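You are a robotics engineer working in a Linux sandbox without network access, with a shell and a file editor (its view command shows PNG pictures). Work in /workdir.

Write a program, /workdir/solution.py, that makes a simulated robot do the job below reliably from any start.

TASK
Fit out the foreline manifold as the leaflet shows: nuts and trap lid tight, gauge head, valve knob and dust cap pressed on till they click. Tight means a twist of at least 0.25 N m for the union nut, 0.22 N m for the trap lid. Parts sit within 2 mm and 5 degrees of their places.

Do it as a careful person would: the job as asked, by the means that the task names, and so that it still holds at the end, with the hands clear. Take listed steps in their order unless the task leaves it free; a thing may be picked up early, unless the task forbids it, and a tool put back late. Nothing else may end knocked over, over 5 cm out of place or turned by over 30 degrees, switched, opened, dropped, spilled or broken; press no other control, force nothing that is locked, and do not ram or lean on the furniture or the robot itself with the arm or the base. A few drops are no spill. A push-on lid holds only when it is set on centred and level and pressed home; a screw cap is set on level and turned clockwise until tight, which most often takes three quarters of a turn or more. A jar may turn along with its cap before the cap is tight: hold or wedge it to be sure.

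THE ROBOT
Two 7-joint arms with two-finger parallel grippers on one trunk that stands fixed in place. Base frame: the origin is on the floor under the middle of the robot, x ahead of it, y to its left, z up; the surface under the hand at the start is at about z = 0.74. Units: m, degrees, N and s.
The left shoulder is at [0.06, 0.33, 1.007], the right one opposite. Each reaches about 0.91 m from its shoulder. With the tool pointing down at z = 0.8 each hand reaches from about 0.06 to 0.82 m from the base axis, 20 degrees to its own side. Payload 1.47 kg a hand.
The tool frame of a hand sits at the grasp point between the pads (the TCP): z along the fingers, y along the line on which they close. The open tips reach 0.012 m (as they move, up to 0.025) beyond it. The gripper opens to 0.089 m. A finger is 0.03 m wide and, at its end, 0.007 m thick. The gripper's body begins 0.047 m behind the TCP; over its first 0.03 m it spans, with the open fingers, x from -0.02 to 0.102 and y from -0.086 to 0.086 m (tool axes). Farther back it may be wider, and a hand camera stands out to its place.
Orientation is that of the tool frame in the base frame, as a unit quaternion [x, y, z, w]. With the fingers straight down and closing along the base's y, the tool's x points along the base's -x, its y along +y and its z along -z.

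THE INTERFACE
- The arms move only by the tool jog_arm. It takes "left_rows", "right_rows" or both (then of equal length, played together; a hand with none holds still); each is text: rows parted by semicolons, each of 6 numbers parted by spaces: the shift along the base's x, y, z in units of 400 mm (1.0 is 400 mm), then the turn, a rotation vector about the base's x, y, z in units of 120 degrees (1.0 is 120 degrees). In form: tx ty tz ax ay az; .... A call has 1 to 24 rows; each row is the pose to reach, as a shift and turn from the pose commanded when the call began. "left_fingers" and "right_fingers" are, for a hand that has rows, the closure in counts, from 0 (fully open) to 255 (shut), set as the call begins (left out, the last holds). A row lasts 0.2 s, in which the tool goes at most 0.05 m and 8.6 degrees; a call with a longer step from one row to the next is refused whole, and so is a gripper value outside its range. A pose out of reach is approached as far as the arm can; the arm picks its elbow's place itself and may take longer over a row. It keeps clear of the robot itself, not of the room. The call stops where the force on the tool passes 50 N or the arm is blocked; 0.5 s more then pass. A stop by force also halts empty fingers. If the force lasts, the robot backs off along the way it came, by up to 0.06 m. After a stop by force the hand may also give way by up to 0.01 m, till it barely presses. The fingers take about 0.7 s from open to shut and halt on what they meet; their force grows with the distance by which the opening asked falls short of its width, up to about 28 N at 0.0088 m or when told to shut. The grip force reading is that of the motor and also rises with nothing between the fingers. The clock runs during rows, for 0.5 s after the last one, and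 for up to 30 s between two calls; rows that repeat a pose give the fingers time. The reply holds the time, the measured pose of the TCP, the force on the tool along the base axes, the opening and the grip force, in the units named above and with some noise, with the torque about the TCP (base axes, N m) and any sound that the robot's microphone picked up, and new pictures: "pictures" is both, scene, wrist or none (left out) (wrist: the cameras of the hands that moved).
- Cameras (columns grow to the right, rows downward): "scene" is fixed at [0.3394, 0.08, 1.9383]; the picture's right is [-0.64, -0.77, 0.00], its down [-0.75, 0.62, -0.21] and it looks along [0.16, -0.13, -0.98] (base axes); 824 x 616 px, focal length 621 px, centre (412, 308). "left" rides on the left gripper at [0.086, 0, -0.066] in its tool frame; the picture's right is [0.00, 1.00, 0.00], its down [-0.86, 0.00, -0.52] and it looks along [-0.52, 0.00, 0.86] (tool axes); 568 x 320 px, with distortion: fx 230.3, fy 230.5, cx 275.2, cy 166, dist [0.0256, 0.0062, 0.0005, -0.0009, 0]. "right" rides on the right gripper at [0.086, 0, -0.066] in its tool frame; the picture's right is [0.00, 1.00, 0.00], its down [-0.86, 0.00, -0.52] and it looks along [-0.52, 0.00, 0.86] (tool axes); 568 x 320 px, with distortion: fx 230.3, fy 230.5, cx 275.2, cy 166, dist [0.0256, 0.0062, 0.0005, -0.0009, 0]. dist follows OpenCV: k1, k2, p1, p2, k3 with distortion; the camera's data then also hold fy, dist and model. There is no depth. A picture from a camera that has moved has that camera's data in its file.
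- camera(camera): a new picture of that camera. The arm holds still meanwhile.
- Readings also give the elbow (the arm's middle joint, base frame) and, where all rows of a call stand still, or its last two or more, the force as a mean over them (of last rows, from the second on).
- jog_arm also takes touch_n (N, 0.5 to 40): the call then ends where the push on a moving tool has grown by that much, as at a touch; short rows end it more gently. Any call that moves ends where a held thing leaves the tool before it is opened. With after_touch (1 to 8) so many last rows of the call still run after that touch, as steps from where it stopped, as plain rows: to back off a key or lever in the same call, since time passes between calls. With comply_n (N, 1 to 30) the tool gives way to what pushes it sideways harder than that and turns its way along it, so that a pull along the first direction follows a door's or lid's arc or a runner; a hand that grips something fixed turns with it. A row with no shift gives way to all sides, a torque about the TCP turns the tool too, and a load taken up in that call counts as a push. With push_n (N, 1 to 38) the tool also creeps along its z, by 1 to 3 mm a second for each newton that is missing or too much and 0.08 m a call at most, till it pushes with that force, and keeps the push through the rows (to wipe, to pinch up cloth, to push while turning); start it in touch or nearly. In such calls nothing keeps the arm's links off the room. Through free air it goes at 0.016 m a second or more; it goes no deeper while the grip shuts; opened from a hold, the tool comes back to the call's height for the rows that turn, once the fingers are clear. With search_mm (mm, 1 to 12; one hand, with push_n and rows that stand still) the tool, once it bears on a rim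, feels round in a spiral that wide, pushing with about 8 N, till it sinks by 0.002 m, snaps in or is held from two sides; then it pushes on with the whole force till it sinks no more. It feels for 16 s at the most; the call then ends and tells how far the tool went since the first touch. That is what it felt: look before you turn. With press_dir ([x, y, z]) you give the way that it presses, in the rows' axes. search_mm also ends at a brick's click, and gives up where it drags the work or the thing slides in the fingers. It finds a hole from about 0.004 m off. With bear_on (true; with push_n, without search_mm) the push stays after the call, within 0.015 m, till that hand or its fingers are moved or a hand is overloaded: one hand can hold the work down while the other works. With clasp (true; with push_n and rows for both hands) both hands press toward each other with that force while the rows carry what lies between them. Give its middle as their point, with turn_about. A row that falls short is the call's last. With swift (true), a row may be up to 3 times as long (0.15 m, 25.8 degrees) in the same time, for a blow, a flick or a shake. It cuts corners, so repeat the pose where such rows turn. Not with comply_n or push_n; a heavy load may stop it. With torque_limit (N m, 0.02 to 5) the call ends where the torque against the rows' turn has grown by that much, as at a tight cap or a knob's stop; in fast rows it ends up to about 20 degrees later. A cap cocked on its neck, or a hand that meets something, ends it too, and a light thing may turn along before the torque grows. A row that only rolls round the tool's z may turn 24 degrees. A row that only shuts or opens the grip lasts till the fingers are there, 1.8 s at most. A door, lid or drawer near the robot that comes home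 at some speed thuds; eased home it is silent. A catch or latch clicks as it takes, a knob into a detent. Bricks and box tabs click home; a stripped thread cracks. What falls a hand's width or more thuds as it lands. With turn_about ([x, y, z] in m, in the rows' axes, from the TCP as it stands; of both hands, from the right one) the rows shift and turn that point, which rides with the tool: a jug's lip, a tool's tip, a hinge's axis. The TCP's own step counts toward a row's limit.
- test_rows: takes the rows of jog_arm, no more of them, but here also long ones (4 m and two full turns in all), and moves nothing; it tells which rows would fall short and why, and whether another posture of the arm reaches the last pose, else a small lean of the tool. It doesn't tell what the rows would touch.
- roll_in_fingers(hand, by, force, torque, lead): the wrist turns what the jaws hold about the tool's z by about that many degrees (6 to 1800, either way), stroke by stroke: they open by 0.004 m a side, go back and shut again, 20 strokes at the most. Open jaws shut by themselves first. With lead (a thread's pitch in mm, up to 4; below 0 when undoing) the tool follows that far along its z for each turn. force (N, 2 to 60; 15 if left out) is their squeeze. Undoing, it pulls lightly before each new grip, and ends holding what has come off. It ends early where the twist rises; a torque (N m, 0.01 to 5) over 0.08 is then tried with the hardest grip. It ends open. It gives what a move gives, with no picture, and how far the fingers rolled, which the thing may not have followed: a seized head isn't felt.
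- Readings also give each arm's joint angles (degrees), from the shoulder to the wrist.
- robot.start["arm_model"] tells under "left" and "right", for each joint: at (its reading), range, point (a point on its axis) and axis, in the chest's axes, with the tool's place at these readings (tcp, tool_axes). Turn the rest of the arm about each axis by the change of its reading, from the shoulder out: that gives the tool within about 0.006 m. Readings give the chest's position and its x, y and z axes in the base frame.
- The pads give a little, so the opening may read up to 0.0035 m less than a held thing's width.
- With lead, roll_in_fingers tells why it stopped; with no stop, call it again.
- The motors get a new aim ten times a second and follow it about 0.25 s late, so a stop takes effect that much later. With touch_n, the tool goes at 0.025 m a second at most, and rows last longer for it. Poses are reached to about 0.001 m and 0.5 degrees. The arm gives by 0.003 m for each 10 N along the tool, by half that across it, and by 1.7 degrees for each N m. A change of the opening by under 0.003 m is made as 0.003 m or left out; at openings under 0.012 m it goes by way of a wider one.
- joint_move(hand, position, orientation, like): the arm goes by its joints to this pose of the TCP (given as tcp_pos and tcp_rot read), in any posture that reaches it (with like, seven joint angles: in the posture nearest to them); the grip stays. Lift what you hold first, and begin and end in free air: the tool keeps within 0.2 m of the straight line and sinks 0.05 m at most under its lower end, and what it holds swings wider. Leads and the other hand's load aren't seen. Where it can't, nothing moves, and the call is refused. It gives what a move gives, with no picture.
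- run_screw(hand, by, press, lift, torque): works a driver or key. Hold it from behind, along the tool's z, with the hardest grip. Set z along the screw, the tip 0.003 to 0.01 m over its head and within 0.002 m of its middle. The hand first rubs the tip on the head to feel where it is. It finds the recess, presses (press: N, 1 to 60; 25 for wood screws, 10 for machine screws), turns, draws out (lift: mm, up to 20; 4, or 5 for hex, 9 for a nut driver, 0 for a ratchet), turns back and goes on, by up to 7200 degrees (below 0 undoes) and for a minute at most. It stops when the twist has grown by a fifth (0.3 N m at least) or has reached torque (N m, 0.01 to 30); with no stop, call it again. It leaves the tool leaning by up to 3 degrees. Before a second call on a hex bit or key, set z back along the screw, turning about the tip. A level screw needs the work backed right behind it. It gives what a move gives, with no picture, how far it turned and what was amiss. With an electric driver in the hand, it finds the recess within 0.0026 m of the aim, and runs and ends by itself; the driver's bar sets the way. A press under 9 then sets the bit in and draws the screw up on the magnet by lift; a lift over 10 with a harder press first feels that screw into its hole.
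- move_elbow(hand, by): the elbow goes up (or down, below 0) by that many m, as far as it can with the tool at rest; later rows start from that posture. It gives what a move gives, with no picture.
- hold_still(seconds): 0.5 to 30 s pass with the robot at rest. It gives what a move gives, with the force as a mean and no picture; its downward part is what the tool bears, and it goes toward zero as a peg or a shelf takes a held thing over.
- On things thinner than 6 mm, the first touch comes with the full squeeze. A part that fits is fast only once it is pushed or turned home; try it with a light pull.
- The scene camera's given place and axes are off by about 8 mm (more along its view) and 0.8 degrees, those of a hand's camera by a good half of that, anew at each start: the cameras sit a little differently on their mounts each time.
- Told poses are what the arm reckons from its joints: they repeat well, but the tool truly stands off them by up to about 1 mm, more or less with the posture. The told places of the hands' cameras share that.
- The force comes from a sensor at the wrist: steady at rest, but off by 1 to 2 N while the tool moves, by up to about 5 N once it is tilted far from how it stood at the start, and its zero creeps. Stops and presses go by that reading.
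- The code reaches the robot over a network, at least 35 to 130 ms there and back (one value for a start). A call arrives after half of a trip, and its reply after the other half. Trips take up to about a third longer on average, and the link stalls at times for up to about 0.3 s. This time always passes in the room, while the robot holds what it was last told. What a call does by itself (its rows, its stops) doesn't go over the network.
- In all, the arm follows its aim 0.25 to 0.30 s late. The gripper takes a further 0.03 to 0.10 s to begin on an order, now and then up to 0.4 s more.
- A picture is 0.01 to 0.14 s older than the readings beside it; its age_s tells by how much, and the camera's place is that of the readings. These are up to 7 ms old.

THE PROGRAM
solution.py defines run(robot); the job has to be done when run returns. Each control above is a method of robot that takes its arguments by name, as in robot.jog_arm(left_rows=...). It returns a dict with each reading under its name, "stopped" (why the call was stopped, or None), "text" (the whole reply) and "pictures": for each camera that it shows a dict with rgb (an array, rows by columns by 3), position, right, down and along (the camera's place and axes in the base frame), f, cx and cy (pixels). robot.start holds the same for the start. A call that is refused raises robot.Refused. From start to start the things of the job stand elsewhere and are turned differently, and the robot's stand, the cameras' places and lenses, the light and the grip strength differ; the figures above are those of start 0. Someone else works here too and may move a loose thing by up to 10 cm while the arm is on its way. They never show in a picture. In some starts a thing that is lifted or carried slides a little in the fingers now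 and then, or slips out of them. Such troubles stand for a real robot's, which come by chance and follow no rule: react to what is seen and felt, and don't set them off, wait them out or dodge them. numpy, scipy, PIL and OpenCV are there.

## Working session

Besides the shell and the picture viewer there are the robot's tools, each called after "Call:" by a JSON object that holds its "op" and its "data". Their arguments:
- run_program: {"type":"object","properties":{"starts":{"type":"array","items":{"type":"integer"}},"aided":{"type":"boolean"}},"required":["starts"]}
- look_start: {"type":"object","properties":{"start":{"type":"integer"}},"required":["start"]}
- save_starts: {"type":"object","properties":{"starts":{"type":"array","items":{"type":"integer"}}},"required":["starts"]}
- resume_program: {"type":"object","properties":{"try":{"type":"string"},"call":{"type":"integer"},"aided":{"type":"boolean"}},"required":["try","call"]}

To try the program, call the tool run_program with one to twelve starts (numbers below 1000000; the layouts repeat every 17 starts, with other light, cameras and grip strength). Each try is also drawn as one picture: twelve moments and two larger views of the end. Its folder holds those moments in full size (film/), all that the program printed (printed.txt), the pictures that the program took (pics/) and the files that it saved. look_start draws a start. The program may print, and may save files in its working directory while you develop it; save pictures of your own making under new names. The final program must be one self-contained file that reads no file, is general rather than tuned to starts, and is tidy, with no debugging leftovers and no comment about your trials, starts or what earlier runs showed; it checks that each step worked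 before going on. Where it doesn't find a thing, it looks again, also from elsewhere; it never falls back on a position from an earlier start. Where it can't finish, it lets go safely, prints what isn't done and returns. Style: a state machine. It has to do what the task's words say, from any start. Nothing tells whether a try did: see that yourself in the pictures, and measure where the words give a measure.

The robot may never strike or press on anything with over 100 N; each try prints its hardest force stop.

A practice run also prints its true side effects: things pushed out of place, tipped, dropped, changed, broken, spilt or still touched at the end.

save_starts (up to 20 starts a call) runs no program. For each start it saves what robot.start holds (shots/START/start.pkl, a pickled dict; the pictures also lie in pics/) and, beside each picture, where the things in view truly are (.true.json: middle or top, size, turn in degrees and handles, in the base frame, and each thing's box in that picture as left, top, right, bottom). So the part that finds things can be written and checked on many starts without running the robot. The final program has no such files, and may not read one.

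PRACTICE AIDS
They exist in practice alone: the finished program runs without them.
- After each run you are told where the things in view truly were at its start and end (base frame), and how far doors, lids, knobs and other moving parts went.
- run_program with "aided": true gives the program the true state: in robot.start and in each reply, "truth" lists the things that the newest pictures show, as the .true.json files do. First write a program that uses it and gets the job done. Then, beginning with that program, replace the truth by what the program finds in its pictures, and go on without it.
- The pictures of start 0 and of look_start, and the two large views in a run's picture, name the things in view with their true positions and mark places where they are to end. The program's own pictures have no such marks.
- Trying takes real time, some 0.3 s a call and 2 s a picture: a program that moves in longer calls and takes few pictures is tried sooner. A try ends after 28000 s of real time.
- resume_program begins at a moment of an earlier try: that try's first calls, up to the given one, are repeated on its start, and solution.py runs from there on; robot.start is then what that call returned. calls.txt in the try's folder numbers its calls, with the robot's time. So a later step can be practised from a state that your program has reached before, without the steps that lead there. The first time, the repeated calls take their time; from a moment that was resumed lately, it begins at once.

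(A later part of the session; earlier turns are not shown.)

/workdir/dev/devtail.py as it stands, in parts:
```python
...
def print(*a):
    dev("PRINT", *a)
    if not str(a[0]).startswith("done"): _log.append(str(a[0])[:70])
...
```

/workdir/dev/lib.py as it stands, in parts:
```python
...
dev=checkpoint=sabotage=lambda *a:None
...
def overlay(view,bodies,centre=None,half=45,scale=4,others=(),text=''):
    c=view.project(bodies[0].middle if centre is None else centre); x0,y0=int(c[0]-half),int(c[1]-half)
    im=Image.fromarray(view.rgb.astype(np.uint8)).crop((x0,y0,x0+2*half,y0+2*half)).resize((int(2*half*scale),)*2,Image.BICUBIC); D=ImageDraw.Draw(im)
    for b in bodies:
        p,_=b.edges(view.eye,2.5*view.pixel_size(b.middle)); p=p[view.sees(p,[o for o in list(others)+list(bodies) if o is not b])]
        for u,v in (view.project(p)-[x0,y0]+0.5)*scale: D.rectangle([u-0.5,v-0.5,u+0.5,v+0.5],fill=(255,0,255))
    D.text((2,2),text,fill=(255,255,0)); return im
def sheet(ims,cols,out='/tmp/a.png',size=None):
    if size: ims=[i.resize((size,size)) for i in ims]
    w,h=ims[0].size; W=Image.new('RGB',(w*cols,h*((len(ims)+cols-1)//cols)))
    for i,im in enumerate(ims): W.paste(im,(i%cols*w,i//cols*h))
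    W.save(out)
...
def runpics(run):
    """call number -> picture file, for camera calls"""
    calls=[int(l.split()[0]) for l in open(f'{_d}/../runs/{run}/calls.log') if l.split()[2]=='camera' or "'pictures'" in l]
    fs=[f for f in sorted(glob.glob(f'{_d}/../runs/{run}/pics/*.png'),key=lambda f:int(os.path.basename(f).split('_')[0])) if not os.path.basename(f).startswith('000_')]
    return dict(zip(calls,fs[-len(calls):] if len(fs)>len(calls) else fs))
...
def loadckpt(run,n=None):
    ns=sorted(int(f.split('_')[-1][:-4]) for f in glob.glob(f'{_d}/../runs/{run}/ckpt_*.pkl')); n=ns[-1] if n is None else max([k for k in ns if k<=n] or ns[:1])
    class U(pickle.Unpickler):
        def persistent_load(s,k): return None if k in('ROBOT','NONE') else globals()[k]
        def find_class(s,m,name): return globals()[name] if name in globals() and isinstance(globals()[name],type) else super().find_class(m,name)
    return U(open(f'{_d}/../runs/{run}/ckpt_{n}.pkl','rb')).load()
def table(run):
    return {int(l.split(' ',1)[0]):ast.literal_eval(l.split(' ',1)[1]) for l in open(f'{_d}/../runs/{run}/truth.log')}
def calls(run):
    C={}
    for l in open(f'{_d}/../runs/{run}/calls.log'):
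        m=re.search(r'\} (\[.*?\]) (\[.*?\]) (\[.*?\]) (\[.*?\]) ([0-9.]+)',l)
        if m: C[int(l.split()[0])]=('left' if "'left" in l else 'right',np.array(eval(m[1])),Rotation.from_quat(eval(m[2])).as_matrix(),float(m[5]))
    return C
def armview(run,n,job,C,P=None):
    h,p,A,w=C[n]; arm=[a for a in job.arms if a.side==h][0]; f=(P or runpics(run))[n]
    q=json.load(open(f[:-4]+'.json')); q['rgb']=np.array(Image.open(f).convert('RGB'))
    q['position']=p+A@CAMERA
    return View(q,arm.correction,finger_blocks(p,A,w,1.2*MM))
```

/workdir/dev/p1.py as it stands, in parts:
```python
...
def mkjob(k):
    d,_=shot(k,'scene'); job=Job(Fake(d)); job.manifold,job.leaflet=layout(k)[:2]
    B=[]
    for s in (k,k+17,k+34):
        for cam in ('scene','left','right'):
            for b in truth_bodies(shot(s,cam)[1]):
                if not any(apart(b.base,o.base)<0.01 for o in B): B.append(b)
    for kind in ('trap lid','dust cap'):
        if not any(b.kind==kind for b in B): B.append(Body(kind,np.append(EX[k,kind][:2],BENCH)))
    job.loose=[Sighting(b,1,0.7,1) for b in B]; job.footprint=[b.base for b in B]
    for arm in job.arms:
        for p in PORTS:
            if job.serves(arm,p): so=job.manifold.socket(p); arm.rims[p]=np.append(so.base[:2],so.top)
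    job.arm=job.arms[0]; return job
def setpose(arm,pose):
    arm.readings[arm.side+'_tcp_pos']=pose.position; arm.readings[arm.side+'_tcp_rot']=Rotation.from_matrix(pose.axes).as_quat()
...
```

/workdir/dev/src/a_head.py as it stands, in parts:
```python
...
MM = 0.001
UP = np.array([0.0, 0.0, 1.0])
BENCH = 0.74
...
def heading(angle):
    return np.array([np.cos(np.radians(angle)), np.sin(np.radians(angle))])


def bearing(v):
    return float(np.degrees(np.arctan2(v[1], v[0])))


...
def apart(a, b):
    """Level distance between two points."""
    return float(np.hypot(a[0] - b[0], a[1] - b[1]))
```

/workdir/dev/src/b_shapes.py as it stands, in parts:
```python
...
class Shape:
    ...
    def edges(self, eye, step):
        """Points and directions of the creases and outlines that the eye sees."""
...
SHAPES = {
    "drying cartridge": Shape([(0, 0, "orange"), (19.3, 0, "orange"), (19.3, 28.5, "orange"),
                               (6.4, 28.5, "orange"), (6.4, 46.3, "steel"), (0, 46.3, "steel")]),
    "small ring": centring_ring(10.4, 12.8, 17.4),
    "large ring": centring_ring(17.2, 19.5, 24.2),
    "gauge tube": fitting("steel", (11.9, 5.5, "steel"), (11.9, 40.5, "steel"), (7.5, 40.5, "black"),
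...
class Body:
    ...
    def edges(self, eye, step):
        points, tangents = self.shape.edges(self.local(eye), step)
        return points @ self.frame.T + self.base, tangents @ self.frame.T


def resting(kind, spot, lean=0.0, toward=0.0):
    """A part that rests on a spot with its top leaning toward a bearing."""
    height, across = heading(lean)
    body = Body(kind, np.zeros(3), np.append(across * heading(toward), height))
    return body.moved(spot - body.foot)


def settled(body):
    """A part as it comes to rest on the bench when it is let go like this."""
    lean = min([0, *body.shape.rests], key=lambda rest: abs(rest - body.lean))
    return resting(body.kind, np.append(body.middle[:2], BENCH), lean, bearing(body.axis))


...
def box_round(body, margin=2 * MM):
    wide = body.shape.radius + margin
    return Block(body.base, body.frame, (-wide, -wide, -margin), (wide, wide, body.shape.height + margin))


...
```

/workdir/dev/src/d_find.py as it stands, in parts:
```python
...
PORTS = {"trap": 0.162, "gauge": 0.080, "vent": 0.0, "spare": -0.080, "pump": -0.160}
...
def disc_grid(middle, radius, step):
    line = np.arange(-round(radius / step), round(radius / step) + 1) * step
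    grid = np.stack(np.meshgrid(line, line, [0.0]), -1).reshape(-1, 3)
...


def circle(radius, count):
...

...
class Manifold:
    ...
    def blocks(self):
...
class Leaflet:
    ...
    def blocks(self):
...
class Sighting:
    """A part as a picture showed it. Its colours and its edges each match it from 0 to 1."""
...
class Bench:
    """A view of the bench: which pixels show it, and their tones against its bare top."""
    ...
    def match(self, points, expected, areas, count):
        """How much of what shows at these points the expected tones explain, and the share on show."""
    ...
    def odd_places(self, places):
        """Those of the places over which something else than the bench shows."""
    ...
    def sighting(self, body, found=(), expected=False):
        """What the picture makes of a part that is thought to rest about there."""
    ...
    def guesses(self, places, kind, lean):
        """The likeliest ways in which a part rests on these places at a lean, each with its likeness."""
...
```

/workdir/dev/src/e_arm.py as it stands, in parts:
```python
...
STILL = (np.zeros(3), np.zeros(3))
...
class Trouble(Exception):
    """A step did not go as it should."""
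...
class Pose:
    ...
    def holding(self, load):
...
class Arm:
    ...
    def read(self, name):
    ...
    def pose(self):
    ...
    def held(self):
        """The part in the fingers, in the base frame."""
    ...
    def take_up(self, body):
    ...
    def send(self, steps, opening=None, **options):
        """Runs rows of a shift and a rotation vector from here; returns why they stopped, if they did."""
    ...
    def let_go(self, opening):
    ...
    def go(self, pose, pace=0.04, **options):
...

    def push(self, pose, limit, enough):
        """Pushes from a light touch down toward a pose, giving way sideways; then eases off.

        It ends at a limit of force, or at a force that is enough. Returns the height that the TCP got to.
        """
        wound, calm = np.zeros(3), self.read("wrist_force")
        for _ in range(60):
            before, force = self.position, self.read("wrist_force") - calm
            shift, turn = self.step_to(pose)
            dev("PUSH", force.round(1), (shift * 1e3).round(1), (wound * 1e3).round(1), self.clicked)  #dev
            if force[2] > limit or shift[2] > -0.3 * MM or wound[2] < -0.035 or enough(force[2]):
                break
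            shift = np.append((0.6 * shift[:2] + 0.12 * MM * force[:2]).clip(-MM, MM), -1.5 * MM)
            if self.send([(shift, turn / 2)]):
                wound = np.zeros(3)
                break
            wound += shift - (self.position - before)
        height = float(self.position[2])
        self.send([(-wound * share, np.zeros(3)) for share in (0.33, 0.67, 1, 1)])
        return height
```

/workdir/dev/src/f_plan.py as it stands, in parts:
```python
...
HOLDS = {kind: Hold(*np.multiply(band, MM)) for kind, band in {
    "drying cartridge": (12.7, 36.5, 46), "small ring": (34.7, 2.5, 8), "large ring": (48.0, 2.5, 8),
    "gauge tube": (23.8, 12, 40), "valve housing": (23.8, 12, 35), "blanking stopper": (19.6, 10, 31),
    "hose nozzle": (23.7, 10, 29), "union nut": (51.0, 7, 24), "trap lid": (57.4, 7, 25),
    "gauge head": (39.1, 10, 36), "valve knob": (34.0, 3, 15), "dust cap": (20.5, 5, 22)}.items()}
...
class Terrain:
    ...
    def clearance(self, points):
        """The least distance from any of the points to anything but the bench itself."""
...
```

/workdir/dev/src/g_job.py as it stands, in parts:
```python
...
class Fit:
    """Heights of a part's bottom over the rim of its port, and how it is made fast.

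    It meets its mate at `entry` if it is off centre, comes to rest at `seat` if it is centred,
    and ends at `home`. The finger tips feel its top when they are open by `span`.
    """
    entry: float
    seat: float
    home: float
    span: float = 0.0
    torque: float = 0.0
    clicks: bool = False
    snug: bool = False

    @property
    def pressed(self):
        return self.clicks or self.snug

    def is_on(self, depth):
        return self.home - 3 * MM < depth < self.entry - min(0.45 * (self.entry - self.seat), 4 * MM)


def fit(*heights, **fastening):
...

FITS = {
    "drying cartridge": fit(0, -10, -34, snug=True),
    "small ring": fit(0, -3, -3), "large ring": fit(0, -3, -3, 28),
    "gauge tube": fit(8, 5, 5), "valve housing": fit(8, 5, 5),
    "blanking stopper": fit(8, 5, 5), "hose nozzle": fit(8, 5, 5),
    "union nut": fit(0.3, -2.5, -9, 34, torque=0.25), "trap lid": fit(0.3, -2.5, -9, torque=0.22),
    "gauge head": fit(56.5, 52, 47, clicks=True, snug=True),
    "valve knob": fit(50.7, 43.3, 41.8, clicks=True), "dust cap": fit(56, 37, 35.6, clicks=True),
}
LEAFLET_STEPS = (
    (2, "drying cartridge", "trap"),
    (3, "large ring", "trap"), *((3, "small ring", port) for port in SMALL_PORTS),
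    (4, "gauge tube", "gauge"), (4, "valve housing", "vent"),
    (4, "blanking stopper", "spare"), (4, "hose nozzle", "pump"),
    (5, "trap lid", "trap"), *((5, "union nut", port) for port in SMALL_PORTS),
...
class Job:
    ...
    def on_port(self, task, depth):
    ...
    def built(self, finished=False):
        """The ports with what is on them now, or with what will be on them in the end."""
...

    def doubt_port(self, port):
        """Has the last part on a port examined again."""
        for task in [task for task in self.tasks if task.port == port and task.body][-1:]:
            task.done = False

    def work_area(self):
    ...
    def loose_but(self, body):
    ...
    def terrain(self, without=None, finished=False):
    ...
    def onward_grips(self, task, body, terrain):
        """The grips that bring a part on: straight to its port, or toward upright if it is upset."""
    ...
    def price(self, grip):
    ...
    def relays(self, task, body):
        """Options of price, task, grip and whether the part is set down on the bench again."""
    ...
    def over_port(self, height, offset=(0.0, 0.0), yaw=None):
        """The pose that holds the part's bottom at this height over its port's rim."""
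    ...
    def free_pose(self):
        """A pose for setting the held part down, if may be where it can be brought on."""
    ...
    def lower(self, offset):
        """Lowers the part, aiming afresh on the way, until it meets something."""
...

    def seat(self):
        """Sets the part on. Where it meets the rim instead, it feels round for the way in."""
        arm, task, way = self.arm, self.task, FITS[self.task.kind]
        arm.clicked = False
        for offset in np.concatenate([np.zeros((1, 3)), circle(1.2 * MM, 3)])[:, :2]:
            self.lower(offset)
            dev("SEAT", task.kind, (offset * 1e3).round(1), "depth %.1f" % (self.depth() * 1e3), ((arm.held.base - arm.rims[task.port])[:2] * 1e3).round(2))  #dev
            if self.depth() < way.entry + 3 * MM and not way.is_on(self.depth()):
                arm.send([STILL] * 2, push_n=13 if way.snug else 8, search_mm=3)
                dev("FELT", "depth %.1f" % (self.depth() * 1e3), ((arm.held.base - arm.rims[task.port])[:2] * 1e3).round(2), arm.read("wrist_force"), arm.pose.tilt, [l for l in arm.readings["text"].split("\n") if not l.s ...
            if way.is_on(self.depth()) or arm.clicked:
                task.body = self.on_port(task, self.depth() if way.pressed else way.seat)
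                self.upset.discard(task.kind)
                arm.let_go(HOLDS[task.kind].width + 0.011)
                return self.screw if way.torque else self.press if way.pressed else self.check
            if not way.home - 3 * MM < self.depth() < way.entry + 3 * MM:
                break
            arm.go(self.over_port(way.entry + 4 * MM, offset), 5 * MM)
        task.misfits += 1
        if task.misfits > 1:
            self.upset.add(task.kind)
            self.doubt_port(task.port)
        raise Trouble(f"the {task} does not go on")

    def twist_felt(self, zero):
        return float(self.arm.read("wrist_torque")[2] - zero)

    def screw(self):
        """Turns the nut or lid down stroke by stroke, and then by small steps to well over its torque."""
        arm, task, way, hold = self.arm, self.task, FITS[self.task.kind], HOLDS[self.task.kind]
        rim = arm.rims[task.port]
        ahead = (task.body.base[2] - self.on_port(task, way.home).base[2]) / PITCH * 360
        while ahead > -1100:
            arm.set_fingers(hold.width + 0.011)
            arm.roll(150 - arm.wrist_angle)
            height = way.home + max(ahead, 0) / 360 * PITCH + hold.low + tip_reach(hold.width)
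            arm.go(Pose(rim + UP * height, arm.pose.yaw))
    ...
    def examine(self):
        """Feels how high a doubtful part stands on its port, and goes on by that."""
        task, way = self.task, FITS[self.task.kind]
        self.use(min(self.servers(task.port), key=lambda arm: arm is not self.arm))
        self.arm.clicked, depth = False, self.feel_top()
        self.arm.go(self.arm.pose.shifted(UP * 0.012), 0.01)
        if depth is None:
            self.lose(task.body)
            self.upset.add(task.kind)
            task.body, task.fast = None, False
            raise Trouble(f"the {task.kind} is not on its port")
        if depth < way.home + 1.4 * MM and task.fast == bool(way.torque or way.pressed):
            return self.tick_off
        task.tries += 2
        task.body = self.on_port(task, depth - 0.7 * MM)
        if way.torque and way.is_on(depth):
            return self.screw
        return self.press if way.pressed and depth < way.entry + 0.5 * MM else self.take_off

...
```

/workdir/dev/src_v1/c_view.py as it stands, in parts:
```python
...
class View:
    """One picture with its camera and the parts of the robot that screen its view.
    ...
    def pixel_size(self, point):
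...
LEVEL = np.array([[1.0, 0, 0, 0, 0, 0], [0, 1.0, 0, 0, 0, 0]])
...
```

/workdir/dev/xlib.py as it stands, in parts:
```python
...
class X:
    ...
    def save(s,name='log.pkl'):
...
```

```bash
cd /workdir/dev; cat > lg.py <<'E'
import sys,re
run,a,b=sys.argv[1],int(sys.argv[2]),int(sys.argv[3]); pat=sys.argv[4] if len(sys.argv)>4 else None; w=int(sys.argv[5]) if len(sys.argv)>5 else 170
for l in open(f'/workdir/runs/{run}/log.txt'):
    m=re.match(r' *(\d+) +[\d.]+ (.*)',l)
    if not m: print(l.rstrip()[:200]); continue
    if a<=int(m[1])<=b and (re.match(pat,m[2]) if pat else not re.match('STATE|SEEN|PUSH|TURN|NUDGE|PRINT done|HIDDEN|LEVEL',m[2])): print(m[1],m[2][:w])
E
cat > pv.py <<'E'
from lib import *
run=sys.argv[1]; P=runpics(run); ims=[]
for a in sys.argv[2:]:
    n=max(k for k in P if k<=int(a)); im=Image.open(P[n]).convert('RGB').resize((568,320)); ImageDraw.Draw(im).text((3,3),str(n),fill=(255,255,0)); ims.append(im)
sheet(ims,2)
E
cat > tr.py <<'E'
from lib import *
run,a,b=sys.argv[1],int(sys.argv[2]),int(sys.argv[3]); T=table(run); last=None
for n in sorted(T):
    if a<=n<=b:
        cur=[(t[0].split()[-1],*t[1],t[2]) for t in T[n] if any(k in t[0] for k in sys.argv[4:])]
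        new=[c for c in cur if last is None or c not in last]
        if new: print(n,new)
        last=cur
E
python tr.py 018_start8 270 300 valve\ h small; sed -n 274,280p ../runs/018_start8/calls.log | cut -c1-330; python pv.py 018_start8 262 279; for s in 12 17; do echo; python lg.py 018_start$s 225 340 "SAB|SEAT|FELT|CHECK|TOP|PRINT setb" 110 | head -14; done
```

```text
270 [('ring', 0.425, -0.049, 0.792, 0), ('ring', 0.425, -0.131, 0.792, 0), ('housing', 0.346, -0.205, 0.763, 0), ('ring', 0.425, -0.21, 0.792, 0), ('ring', 0.425, -0.29, 0.792, 0)]
271 [('housing', 0.346, -0.205, 0.839, 0)]
272 [('housing', 0.426, -0.133, 0.84, 0)]
273 [('housing', 0.427, -0.132, 0.832, 0)]
274 [('housing', 0.426, -0.132, 0.823, 0)]
275 [('ring', 0.425, -0.131, 0.793, 0), ('housing', 0.426, -0.132, 0.819, 0)]
276 [('ring', 0.17, -0.15, 0.756, 29), ('ring', 0.452, -0.081, 0.779, 0), ('housing', 0.501, -0.067, 0.764, 2)]
277 [('ring', 0.156, -0.145, 0.745, 0), ('housing', 0.498, -0.069, 0.763, 0)]
295 [('ring', 0.156, -0.145, 0.746, 0)]
297 [('ring', 0.156, -0.145, 0.745, 0)]
274 522.5 jog_arm {'touch_n': 4, 'right_rows': 3} [0.4259, -0.1319, 0.8372] [0.708, 0.707, 0.001, 0.001] [0.2, -0.5, -0.5] [0.09, 0.03, 0.0] 0.0236 [9.2, 1.9, 19.2, 138.6, -1.1, 39.5, -60.7] [0.116, -0.3029, 1.298] 
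275 524.7 jog_arm {'touch_n': 3.5, 'right_rows': 10} [0.4259, -0.1317, 0.8332] [0.708, 0.707, 0.001, 0.001] [0.3, -0.2, 0.6] [0.08, -0.01, -0.01] 0.0236 [9.3, 2.5, 19.2, 138.8, -1.4, 38.8, -60.5] [0.1191, -0.3029, 1.2979] ["stopped in row 8 (right hand): the force on the tool changed by as much as was asked; the commanded pose n
276 525.7 jog_arm {'right_rows': 1, 'right_fingers': 154} [0.4258, -0.1317, 0.8331] [0.708, 0.707, 0.001, 0.001] [-0.2, -0.7, 1.0] [0.12, -0.03, -0.01] 0.0347 [9.3, 2.5, 19.2, 138.8, -1.4, 38.8, -60.4] [0.1191, -0.3029, 1.2979] ['heard: thud']
277 527.2 jog_arm {'right_rows': 4} [0.4254, -0.1307, 0.8804] [0.707, 0.707, -0.003, -0.002] [0.5, -0.2, 0.3] [0.06, 0.07, 0.0] 0.0347 [9.3, -3.1, 19.2, 135.5, 1.6, 47.9, -62.6] [0.0901, -0.3079, 1.3022] 
278 528.2 jog_arm {'right_rows': 1, 'right_fingers': 54} [0.4254, -0.1306, 0.8805] [0.707, 0.707, -0.003, -0.002] [0.4, -0.1, 0.4] [0.04, 0.06, -0.01] 0.0701 [9.3, -3.1, 19.2, 135.5, 1.6, 47.9, -62.6] [0.0901, -0.3079, 1.3022] 
279 529.1 jog_arm {'pictures': 'wrist', 'right_rows': 1} [0.4253, -0.1306, 0.8805] [0.707, 0.707, -0.003, -0.002] [0.4, -0.3, 0.4] [0.07, 0.06, 0.0] 0.0701 [9.3, -3.1, 19.2, 135.5, 1.6, 47.9, -62.6] [0.0901, -0.3079, 1.3022] 
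280 530.2 jog_arm {'right_rows': 2} [0.4252, -0.13, 0.8799] [0.707, 0.707, 0.002, 0.001] [0.0, -0.6, 0.1] [0.11, -0.01, -0.01] 0.0701 [9.4, -3.5, 19.2, 136.1, 1.5, 46.9, -62.4] [0.0879, -0.3079, 1.302] 

230 SEAT small ring [0. 0.] depth -1.8 [ 0.25 -0.45]
234 CHECK small ring [ 0.37 -0.69 -0.29] lean 2.4 q 0.47
242 SABOTAGE [-0.9 -1.3  0. ] [ 0.2 -1.5  0. ]
247 SEAT small ring [0. 0.] depth -1.7 [-0.66 -0.43]
251 CHECK small ring [ 0.23  0.08 -0.27] lean 4.0 q 0.54
256 TOP small ring True depth -2.6
279 SABOTAGE [-2.2  0.9  0. ] [-1.1 -2.1  0. ]
284 SEAT gauge tube [0. 0.] depth 5.1 [ 0.33 -0.67]
288 CHECK gauge tube [-0.88  1.09 -0.16] lean 1.2 q 0.44
296 SABOTAGE [ 1.8 -1.3  0. ] [-1.4  1.7  0. ]
302 SEAT valve housing [0. 0.] depth 6.9 [-0.15  0.25]
303 FELT depth 5.7 [2.32 1.9 ] [1.  0.8 7.3] 0.0 ['the right tool went since the first touch: [0.002, 0.0006, 0.00
307 CHECK valve housing [0.2  2.   0.02] lean 2.7 q 0.29
312 TOP valve housing False depth 1.9

242 SABOTAGE [-0.9 -1.3  0. ] [-1.3 -0.9  0. ]
248 SEAT small ring [0. 0.] depth -0.5 [ 0.05 -0.22]
249 FELT depth -1.8 [-1.85 -1.39] [0.3 0.4 0.2] 0.0 ['the right tool went since the first touch: [-0.0025, -0.0015
253 CHECK small ring [-0.76 -0.83 -0.05] lean 1.0 q 0.67
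261 SABOTAGE [-2.2  0.9  0. ] [ 2.3 -0.6 -0. ]
266 SEAT valve housing [0. 0.] depth 7.8 [0.54 0.07]
267 FELT depth 4.9 [-0.04 -3.7 ] [0.1 1.1 1. ] 0.0 ['the right tool went since the first touch: [-0.0014, -0.0045,
271 CHECK valve housing [-0.69 -0.6  -0.1 ] lean 0.1 q 0.48
298 SABOTAGE [ 1.8 -1.3  0. ] [ 2.2  0.1 -0. ]
299 PRINT setback: the gauge tube left the fingers
317 SABOTAGE [-1.4  1.2  0. ] [-0.5  1.8  0. ]
318 PRINT setback: the gauge tube left the fingers
```

View /tmp/a.png

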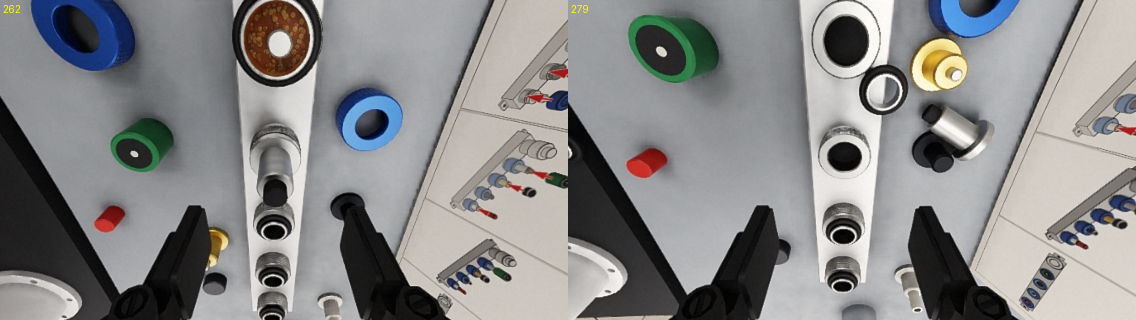

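```bash
cd /workdir/dev; python tr.py 018_start12 299 308 valve\ h small; sed -n 301,305p ../runs/018_start12/calls.log | cut -c1-140,200-520; python lg.py 018_start17 272 345 "" 150 | head -40; python tr.py 018_start17 296 330 tube; python pv.py 018_start12 288 307;  cp /tmp/a.png /tmp/b.png; python pv.py 018_start17 322 326 330 334
```

```text
299 [('ring', 0.575, 0.05, 0.792, 0), ('ring', 0.575, -0.11, 0.792, 0), ('housing', 0.577, -0.032, 0.841, 0), ('ring', 0.575, -0.19, 0.792, 0), ('ring', 0.575, -0.03, 0.792, 0)]
300 [('housing', 0.576, -0.032, 0.832, 0)]
301 [('housing', 0.576, -0.032, 0.824, 0)]
302 [('housing', 0.576, -0.032, 0.82, 0), ('ring', 0.575, -0.031, 0.794, 4)]
303 [('housing', 0.578, -0.02, 0.823, 2), ('ring', 0.579, -0.017, 0.796, 6)]
304 [('housing', 0.573, -0.037, 0.818, 33), ('ring', 0.578, -0.019, 0.797, 19)]
305 [('housing', 0.573, -0.037, 0.818, 32), ('ring', 0.578, -0.019, 0.797, 17)]
301 614.4 jog_arm {'touch_n': 4, 'right_rows': 2} [0.5757, -0.0317, 0.8384] [0.705, 0.709, 0.003, -0.003] [-0.2, 0.0, -0.8] [0.01, -0.04, 0.256, -0.2719, 1.2232] 
302 616.5 jog_arm {'touch_n': 3.5, 'right_rows': 10} [0.5758, -0.0316, 0.8344] [0.705, 0.709, 0.002, -0.003] [-0.8, 0.4, -0.8] [0.01, -0.05,[0.2582, -0.2721, 1.222] ["stopped in row 7 (right hand): the force on the tool changed by as much as was asked; the commanded pose now lies on the row's line, as far along as the tool got"]
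303 633.9 jog_arm {'push_n': 8, 'search_mm': 3, 'right_rows': 2} [0.5777, -0.0301, 0.8332] [0.703, 0.711, 0.009, 0.001] [1.0, 0.8, 7.3] [0.1 -50.7] [0.2582, -0.2721, 1.222] ['the right tool went since the first touch: [0.002, 0.0006, 0.0009]']
304 635.8 jog_arm {'right_rows': 1, 'right_fingers': 154} [0.5775, -0.0301, 0.8331] [0.703, 0.711, 0.009, 0.0] [-0.6, 0.2, 0.4] [0.0, -0.04,[0.2582, -0.2721, 1.222] 
305 637.2 jog_arm {'right_rows': 4} [0.5729, -0.0321, 0.8744] [0.7, 0.714, -0.005, -0.002] [-0.2, -0.1, 0.5] [0.03, -0.04, 0.02] 0.0348 [10..233] 
274 AGAIN [-0.1  0.5  0. ] 17.4
279 HELD gauge tube w 0.0235 [-1.4 -0.2 37. ]
285 DOWN True [ 0.5405 -0.3553  0.7411] 0
290 CHOSE gauge tube on the gauge port right [ 0.5406 -0.3568  0.74  ] lean 0 yaw -33 tilt 0 clr 48.5 cost 3.8  None
293 AGAIN [-0.1  1.1  0. ] 47.5
298 HELD gauge tube w 0.0235 [ 0.7 -0.  36.8]
298 SABOTAGE [ 1.8 -1.3  0. ] [ 2.2  0.1 -0. ]
299 PRINT setback: the gauge tube left the fingers
308 TEXT ['right hand out of reach, approached as far as the arm can: row 1']
308 ELBOW -0.17 [-0.0552 -0.228   1.2619] [-44.1 -41.2  -6.9 133.5  -4.8  87.6  95.7] -0.035
309 CHOSE gauge tube on the gauge port right [ 0.5512 -0.3467  0.74  ] lean 0 yaw -112 tilt 0 clr 32.8 cost 4.0  None
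312 AGAIN [-0.4  1.5  0. ] 33.1
317 HELD gauge tube w 0.0239 [ 0.   0.  36.5]
317 SABOTAGE [-1.4  1.2  0. ] [-0.5  1.8  0. ]
318 PRINT setback: the gauge tube left the fingers
327 TEXT ['right hand out of reach, approached as far as the arm can: row 1']
327 ELBOW -0.13 [-0.079  -0.2508  1.2581] [-34.  -42.2 -13.4 133.2  -9.4  88.5 101.4] -0.068
296 [('tube', 0.54, -0.356, 0.766, 0)]
298 [('tube', 0.539, -0.356, 0.766, 0)]
299 [('tube', 0.55, -0.346, 0.766, 0)]
317 [('tube', 0.549, -0.345, 0.766, 0)]
318 [('tube', 0.551, -0.273, 0.755, 103)]
```

View /tmp/b.png

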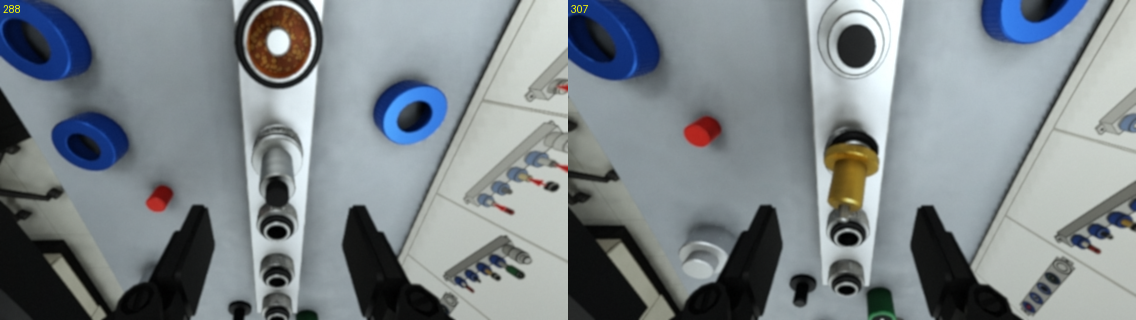

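View /tmp/a.png

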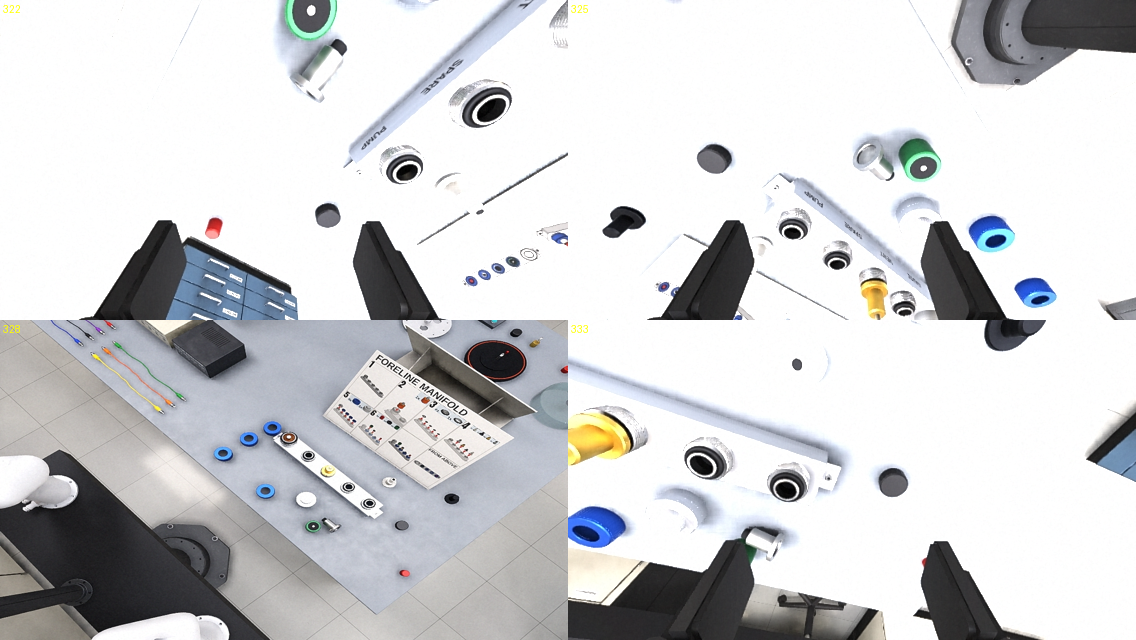

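```bash
cd /workdir/dev
cat > u1.py <<'E'
from lib import *
def getview(run,n,job,C,P):
    if 'scene' in P[n]:
        q=json.load(open(P[n][:-4]+'.json')); q['rgb']=np.array(Image.open(P[n]).convert('RGB')); return View(q,job.scene_correction)
    return armview(run,n,job,C,P)
def mkbench(job,v): return Bench(v,job.in_zone,job.manifold.blocks()+job.leaflet.blocks()+[box_round(b) for b in job.built()])
if __name__=='__main__':
    run,kind=sys.argv[1:3]; spot=np.array([float(sys.argv[3]),float(sys.argv[4]),BENCH]); lean=int(sys.argv[5]); C,P=calls(run),runpics(run); ims=[]
    for n in map(int,sys.argv[6:]):
        job=loadckpt(run,n); v=getview(run,n,job,C,P); B=mkbench(job,v); pl=disc_grid(spot,0.03,4*MM); odd=B.odd_places(pl)
        G=sorted(B.guesses(pl,kind,lean),key=lambda g:-g[0])[:4]; S=[B.sighting(g[1]) for g in G]
        print(n,len(odd),'nearest odd',min([apart(o,spot) for o in odd],default=9),[(round(g[0],2),round(bearing(s.body.axis)),((s.body.middle-spot)[:2]*1e3).round(0).tolist(),round(s.colours,2),round(s.edges,2),round(s.share,2)) for g,s in zip(G,S)])
        if S: s=max(S,key=lambda s:s.worth); ims.append(overlay(v,[s.body],half=int(0.045/v.pixel_size(spot)),scale=6,text=str(n)))
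    sheet(ims,4,size=300)
E
python u1.py 018_start17 "gauge tube" 0.551 -0.273 103 322 325 328 333; cp /tmp/a.png /tmp/b.png;  python u1.py 018_start8 "gauge tube" 0.53 -0.125 103 279 289 292 303; python -c "
from PIL import Image
a,b=Image.open('/tmp/a.png'),Image.open('/tmp/b.png'); W=Image.new('RGB',(1200,600)); W.paste(b,(0,0)); W.paste(a,(0,300)); W.save('/tmp/a.png')"
```

```text
322 85 nearest odd 0.0040000000000000036 []
325 107 nearest odd 0.0040000000000000036 [(np.float64(0.67), 162, [13.0, 2.0], 0.66, 0.11, 1.0), (np.float64(0.57), -7, [15.0, -3.0], 0.63, 0.23, 1.0)]
328 129 nearest odd 0.0 [(np.float64(0.32), 90, [0.0, -0.0], 0.21, 0.67, 1.0), (np.float64(0.26), -74, [-0.0, -4.0], 0.19, 0.42, 1.0)]
333 96 nearest odd 0.008000000000000007 [(np.float64(0.69), 88, [1.0, 1.0], 0.62, 0.5, 0.95), (np.float64(0.62), 167, [-25.0, 2.0], 0.55, 0.22, 0.81), (np.float64(0.42), -114, [-0.0, -1.0], 0.38, 0.28, 0.81), (np.float64(-0.01), -18, [-27.0, 7.0], -0.03, 0.14, 0.35)]
279 157 nearest odd 0.0 [(np.float64(0.75), 151, [-11.0, 8.0], 0.71, 0.6, 1.0), (np.float64(0.7), -19, [0.0, -8.0], 0.65, 0.22, 1.0), (np.float64(0.6), -32, [-9.0, 7.0], 0.58, 0.26, 1.0), (np.float64(0.59), 147, [1.0, -6.0], 0.59, 0.17, 1.0)]Traceback (most recent call last):
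  File "/workdir/dev/u1.py", line 10, in <module>
    job=loadckpt(run,n); v=getview(run,n,job,C,P); B=mkbench(job,v); pl=disc_grid(spot,0.03,4*MM); odd=B.odd_places(pl)
                           ~~~~~~~^^^^^^^^^^^^^^^
  File "/workdir/dev/u1.py", line 3, in getview
    if 'scene' in P[n]:
                  ~^^^
KeyError: 289
```

```bash
cd /workdir/dev; python - <<'E'
p='src/g_job.py'; s=open(p).read()
s=s.replace('''    It meets its mate at `entry` if it is off centre, comes to rest at `seat` if it is centred,
    and ends at `home`. The finger tips feel its top when they are open by `span`.
    """
    entry: float
    seat: float
    home: float
''','''    It meets its mate at `entry` if it is off centre. It is on once it has passed `on`, comes to
    rest at `seat` and ends at `home`. The finger tips feel its top when they are open by `span`.
    """
    entry: float
    on: float
    seat: float
    home: float
''').replace('''        return self.home - 3 * MM < depth < self.entry - min(0.45 * (self.entry - self.seat), 4 * MM)
''','''        return self.home - 2.5 * MM < depth < self.on
''')
a=s.index('FITS = {'); b=s.index('LEAFLET_STEPS')
s=s[:a]+'''FITS = {
    "drying cartridge": fit(0, -8, -8, -34, snug=True),
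    "small ring": fit(0, -1.4, -3, -3), "large ring": fit(0, -1.4, -3, -3, 28),
    "gauge tube": fit(8, 5.9, 5, 5), "valve housing": fit(8, 5.9, 5, 5),
    "blanking stopper": fit(8, 5.9, 5, 5), "hose nozzle": fit(8, 5.9, 5, 5),
    "union nut": fit(0.3, -0.9, -2.5, -9, 34, torque=0.25),
    "trap lid": fit(0.3, -0.9, -2.5, -9, torque=0.22),
    "gauge head": fit(56.5, 55, 54, 47, clicks=True),
    "valve knob": fit(50.7, 46.5, 43.3, 41.8, clicks=True),
    "dust cap": fit(56, 48, 37, 35.6, clicks=True),
}
'''+s[b:]
a=s.index('    def seat(self):'); b=s.index('    def twist_felt')
s=s[:a]+'''    def seat(self):
        """Sets the part on. Where it meets the rim instead, it is tried a little to the side.

        Only over a mate that is clamped does the hand feel round for the way in: it would drag a loose one.
        A part that is stopped far too high has slid in the fingers.
        """
        arm, task, way = self.arm, self.task, FITS[self.task.kind]
        arm.clicked = False
        wider = circle(1.7 * MM, 6) if task.misfits % 2 else np.zeros((0, 3))
        for offset in np.concatenate([np.zeros((1, 3)), circle(0.9 * MM, 4), wider])[:, :2]:
            self.lower(offset)
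            depth = self.depth()
            dev("SEAT", task.kind, (offset * 1e3).round(1), "depth %.1f" % (depth * 1e3), ((arm.held.base - arm.rims[task.port])[:2] * 1e3).round(2))  #dev
            if way.on <= depth < way.entry + 6 * MM and way.pressed:
                if way.snug:
                    arm.push(self.over_port(way.home, offset), 17)
                else:
                    arm.send([STILL] * 2, push_n=12, search_mm=3)
                depth = self.depth()
                dev("FELT", "depth %.1f" % (depth * 1e3), ((arm.held.base - arm.rims[task.port])[:2] * 1e3).round(2), arm.read("wrist_force"), arm.pose.tilt, [l for l in arm.readings["text"].split("\\n") if not l.startswith(("left", "right", "chest", "t:", "truth"))])  #dev
            if way.is_on(depth) or arm.clicked:
                task.body = self.on_port(task, depth if way.pressed else way.seat)
                self.upset.discard(task.kind)
                arm.let_go(HOLDS[task.kind].width + 0.011)
                return self.screw if way.torque else self.press if way.pressed else self.check
            if depth < way.on or depth > way.entry + (6 if task.misfits % 2 else 2.5) * MM:
                break
            arm.go(self.over_port(max(depth, way.entry) + 3 * MM, offset), 5 * MM)
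        task.misfits += 1
        if task.misfits > 1 or depth < way.on:
            self.upset.add(task.kind)
            self.doubt_port(task.port)
        raise Trouble(f"the {task} does not go on")

'''+s[b:]
s=s.replace('''            task.body, task.fast = None, False
            raise Trouble(f"the {task.kind} is not on its port")''','''            task.body, task.fast = None, False
            for port in PORTS:
                self.doubt_port(port)
            raise Trouble(f"the {task.kind} is not on its port")''')
s=s.replace('''    def doubt_port(self, port):
        """Has the last part on a port examined again."""
        for task in [task for task in self.tasks if task.port == port and task.body][-1:]:
            task.done = False
''','''    def doubt_port(self, port):
        """Has the last part on a port examined again, unless it is fast."""
        for task in [task for task in self.tasks if task.port == port and task.body][-1:]:
            task.done = task.done and task.fast
''')
open(p,'w').write(s)
p='src/e_arm.py'; s=open(p).read()
s=s.replace("def push(self, pose, limit, enough):","def push(self, pose, limit, enough=lambda force: False):")
open(p,'w').write(s)
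E
cat > p2.py <<'E'
from p1 import *
import copy
rng=np.random.default_rng(int(sys.argv[1])); STEP={k:s for s,k,p in LEAFLET_STEPS}; res=[]
for k in range(int(sys.argv[1])%2,17,2):
    base=mkjob(k); out=[]
    for kind in rng.choice([q for q in HOLDS if 'ring' not in q],4,replace=False):
        job=mkjob(k); t0=time.time()
        for t in job.tasks:
            if t.step<STEP[kind]:
                t.body=job.on_port(t,FITS[t.kind].home); t.done=True; job.loose=[s for s in job.loose if s.body.kind!=t.kind]
        task=[t for t in job.tasks if t.kind==kind][0]; old=[s for s in job.loose if s.body.kind==kind][0]; job.loose.remove(old)
        lean=rng.choice([r for r in SHAPES[kind].rests if r<180 or kind in('union nut','trap lid','gauge head','valve knob','dust cap')])
        while True:
            b=resting(kind,old.body.base+np.append(heading(rng.uniform(0,360))*rng.uniform(0.01,0.09),0),lean,rng.uniform(0,360))
            if job.terrain().clearance(b.edges(b.middle+UP,0.004)[0])>1*MM: break
        log=[]
        for it in range(8):
            job.loose.append(Sighting(b,1,0.7,1))
            if b.upright: break
            job.task=task; opts=[(job.price(g),task,g,True) for g in job.onward_grips(task,b,job.terrain(b))]
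            if not any(o[0]<18 for o in opts): opts+=job.relays(task,b)
            if not opts: log.append('NOGRIP r%.2f'%min(apart(a.shoulder,b.middle) for a in job.arms)); break
            g=job.grip=min(opts,key=lambda o:o[0])[2]; arm=job.arm=g.arm; setpose(arm,g.pose); arm.take_up(b); job.loose=job.loose_but(b)
            if g.then: pose=g.then; log.append('T%d>%d'%(g.pose.tilt,g.then.tilt))
            else:
                try: pose=job.free_pose(); log.append('R%d'%g.pose.tilt)
                except Trouble: log.append('NOROOM'); break
            b=settled(pose.holding(arm.load)); arm.load=None; setpose(arm,pose)
        res.append(b.upright); out.append('%s%d:%s%s %.0fs'%(kind.split()[1],lean,','.join(log),'' if b.upright else ' !!',time.time()-t0))
    print(k,' | '.join(out),flush=True)
print(np.mean(res))
E
(python p2.py 0 > /tmp/p1a 2>&1 & python p2.py 1 > /tmp/p1b 2>&1; wait); cat /tmp/p1a /tmp/p1b
```

```text
0 housing105:R35,T60>-30 1s | nozzle106:R5,T-30>60 2s | nut90:NOGRIP r0.67 !! 1s | head180:R0,T-30>60,T-30>60 26s
2 nozzle106:R0,T60>-30 0s | cartridge126:T-30>60 0s | cap180:R0,T-30>60,T-30>45 36s | head180:T60>-30,T45>-30 0s
4 knob180:R0,T-30>60,T-30>60 24s | nut180:T-30>60,T-30>60 1s | head180:R0,T-30>60,T-30>45 25s | cartridge126:T-30>60 0s
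6 nozzle106:R0,T60>-30 1s | nut180:T-30>60,T-30>60 0s | housing105:R0,T-30>60 1s | tube103:R0,T-30>60 1s
8 lid180:R0,T60>-30,T55>-20 15s | stopper111:R10,T60>-30 1s | cap90:R0,T45>-30 1s | nut180:R10,T-30>60,T-30>45 9s
10 head180:R0,T-30>60,T-30>60 26s | knob180:R15,T-30>60,T-10>65 9s | lid180:R0,T-30>60,T-30>60 16s | cap180:T-30>60,T-30>60 0s
12 knob180:T-30>60,T-30>60 0s | nut90:R10,T-10>65 1s | tube103:R0,R0,R0,R0,R0,R0,R0,R0 !! 7s | cartridge90:R0,T60>-30 2s
14 housing105:R0,T60>-30 0s | knob180:R25,T-30>60,T-30>60 8s | stopper111:R0,T60>-30 1s | cap180:R0,T-30>60,T-30>60 42s
16 cartridge90:NOGRIP r0.62 !! 0s | nozzle106:R10,R0,R0,R0,R0,R0,R0,R0 !! 5s | tube103:R0,T55>-20 2s | knob180:R0,T-30>60,T-30>60 24s
0.8888888888888888
1 lid180:R0,T-30>60,T-30>60 15s | nozzle106:R0,T-30>60 1s | cap180:R0,T-30>60,T-30>60 36s | stopper111:R0,R0,R0,R0,R0,R0,R0,R0 !! 6s
3 knob90:T-30>45 0s | cap180:R25,T-30>60,T-30>60 11s | stopper111:R0,T-30>60 1s | nut90:NOGRIP r0.71 !! 1s
5 nut180:R0,T-30>60,T-20>55 19s | stopper111:R0,T-30>60 1s | housing105:NOGRIP r0.53 !! 1s | head180:R0,T-30>60,T-30>60 27s
7 lid180:R0,T-30>60,T-30>45 17s | nut180:R0,T-30>60,T-10>65 17s | cartridge126:R0,T60>-30 0s | head180:T60>-30,T60>-30 0s
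9 cartridge126:R15,T-30>60 1s | nozzle106:R0,R0,R0,R0,R0,R0,R0,R0 !! 4s | knob180:R0,T-30>60,T-30>60 22s | stopper111:R0,R0,R0,R0,R0,R0,R0,R0 !! 5s
11 cartridge90:NOGRIP r0.45 !! 1s | tube103:R0,T45>-30 1s | nut180:T-30>60,T-30>60 0s | lid129:R0,T60>-30 1s
13 tube103:R40,T65>-10 1s | knob90:T60>-30 0s | cap90:R10,T55>-20 3s | lid129:NOGRIP r0.60 !! 0s
15 stopper111:NOGRIP r0.47 !! 0s | tube103:R30,T45>-30 0s | housing105:R0,T60>-30 0s | cartridge90:NOGRIP r0.74 !! 0s
0.71875
```

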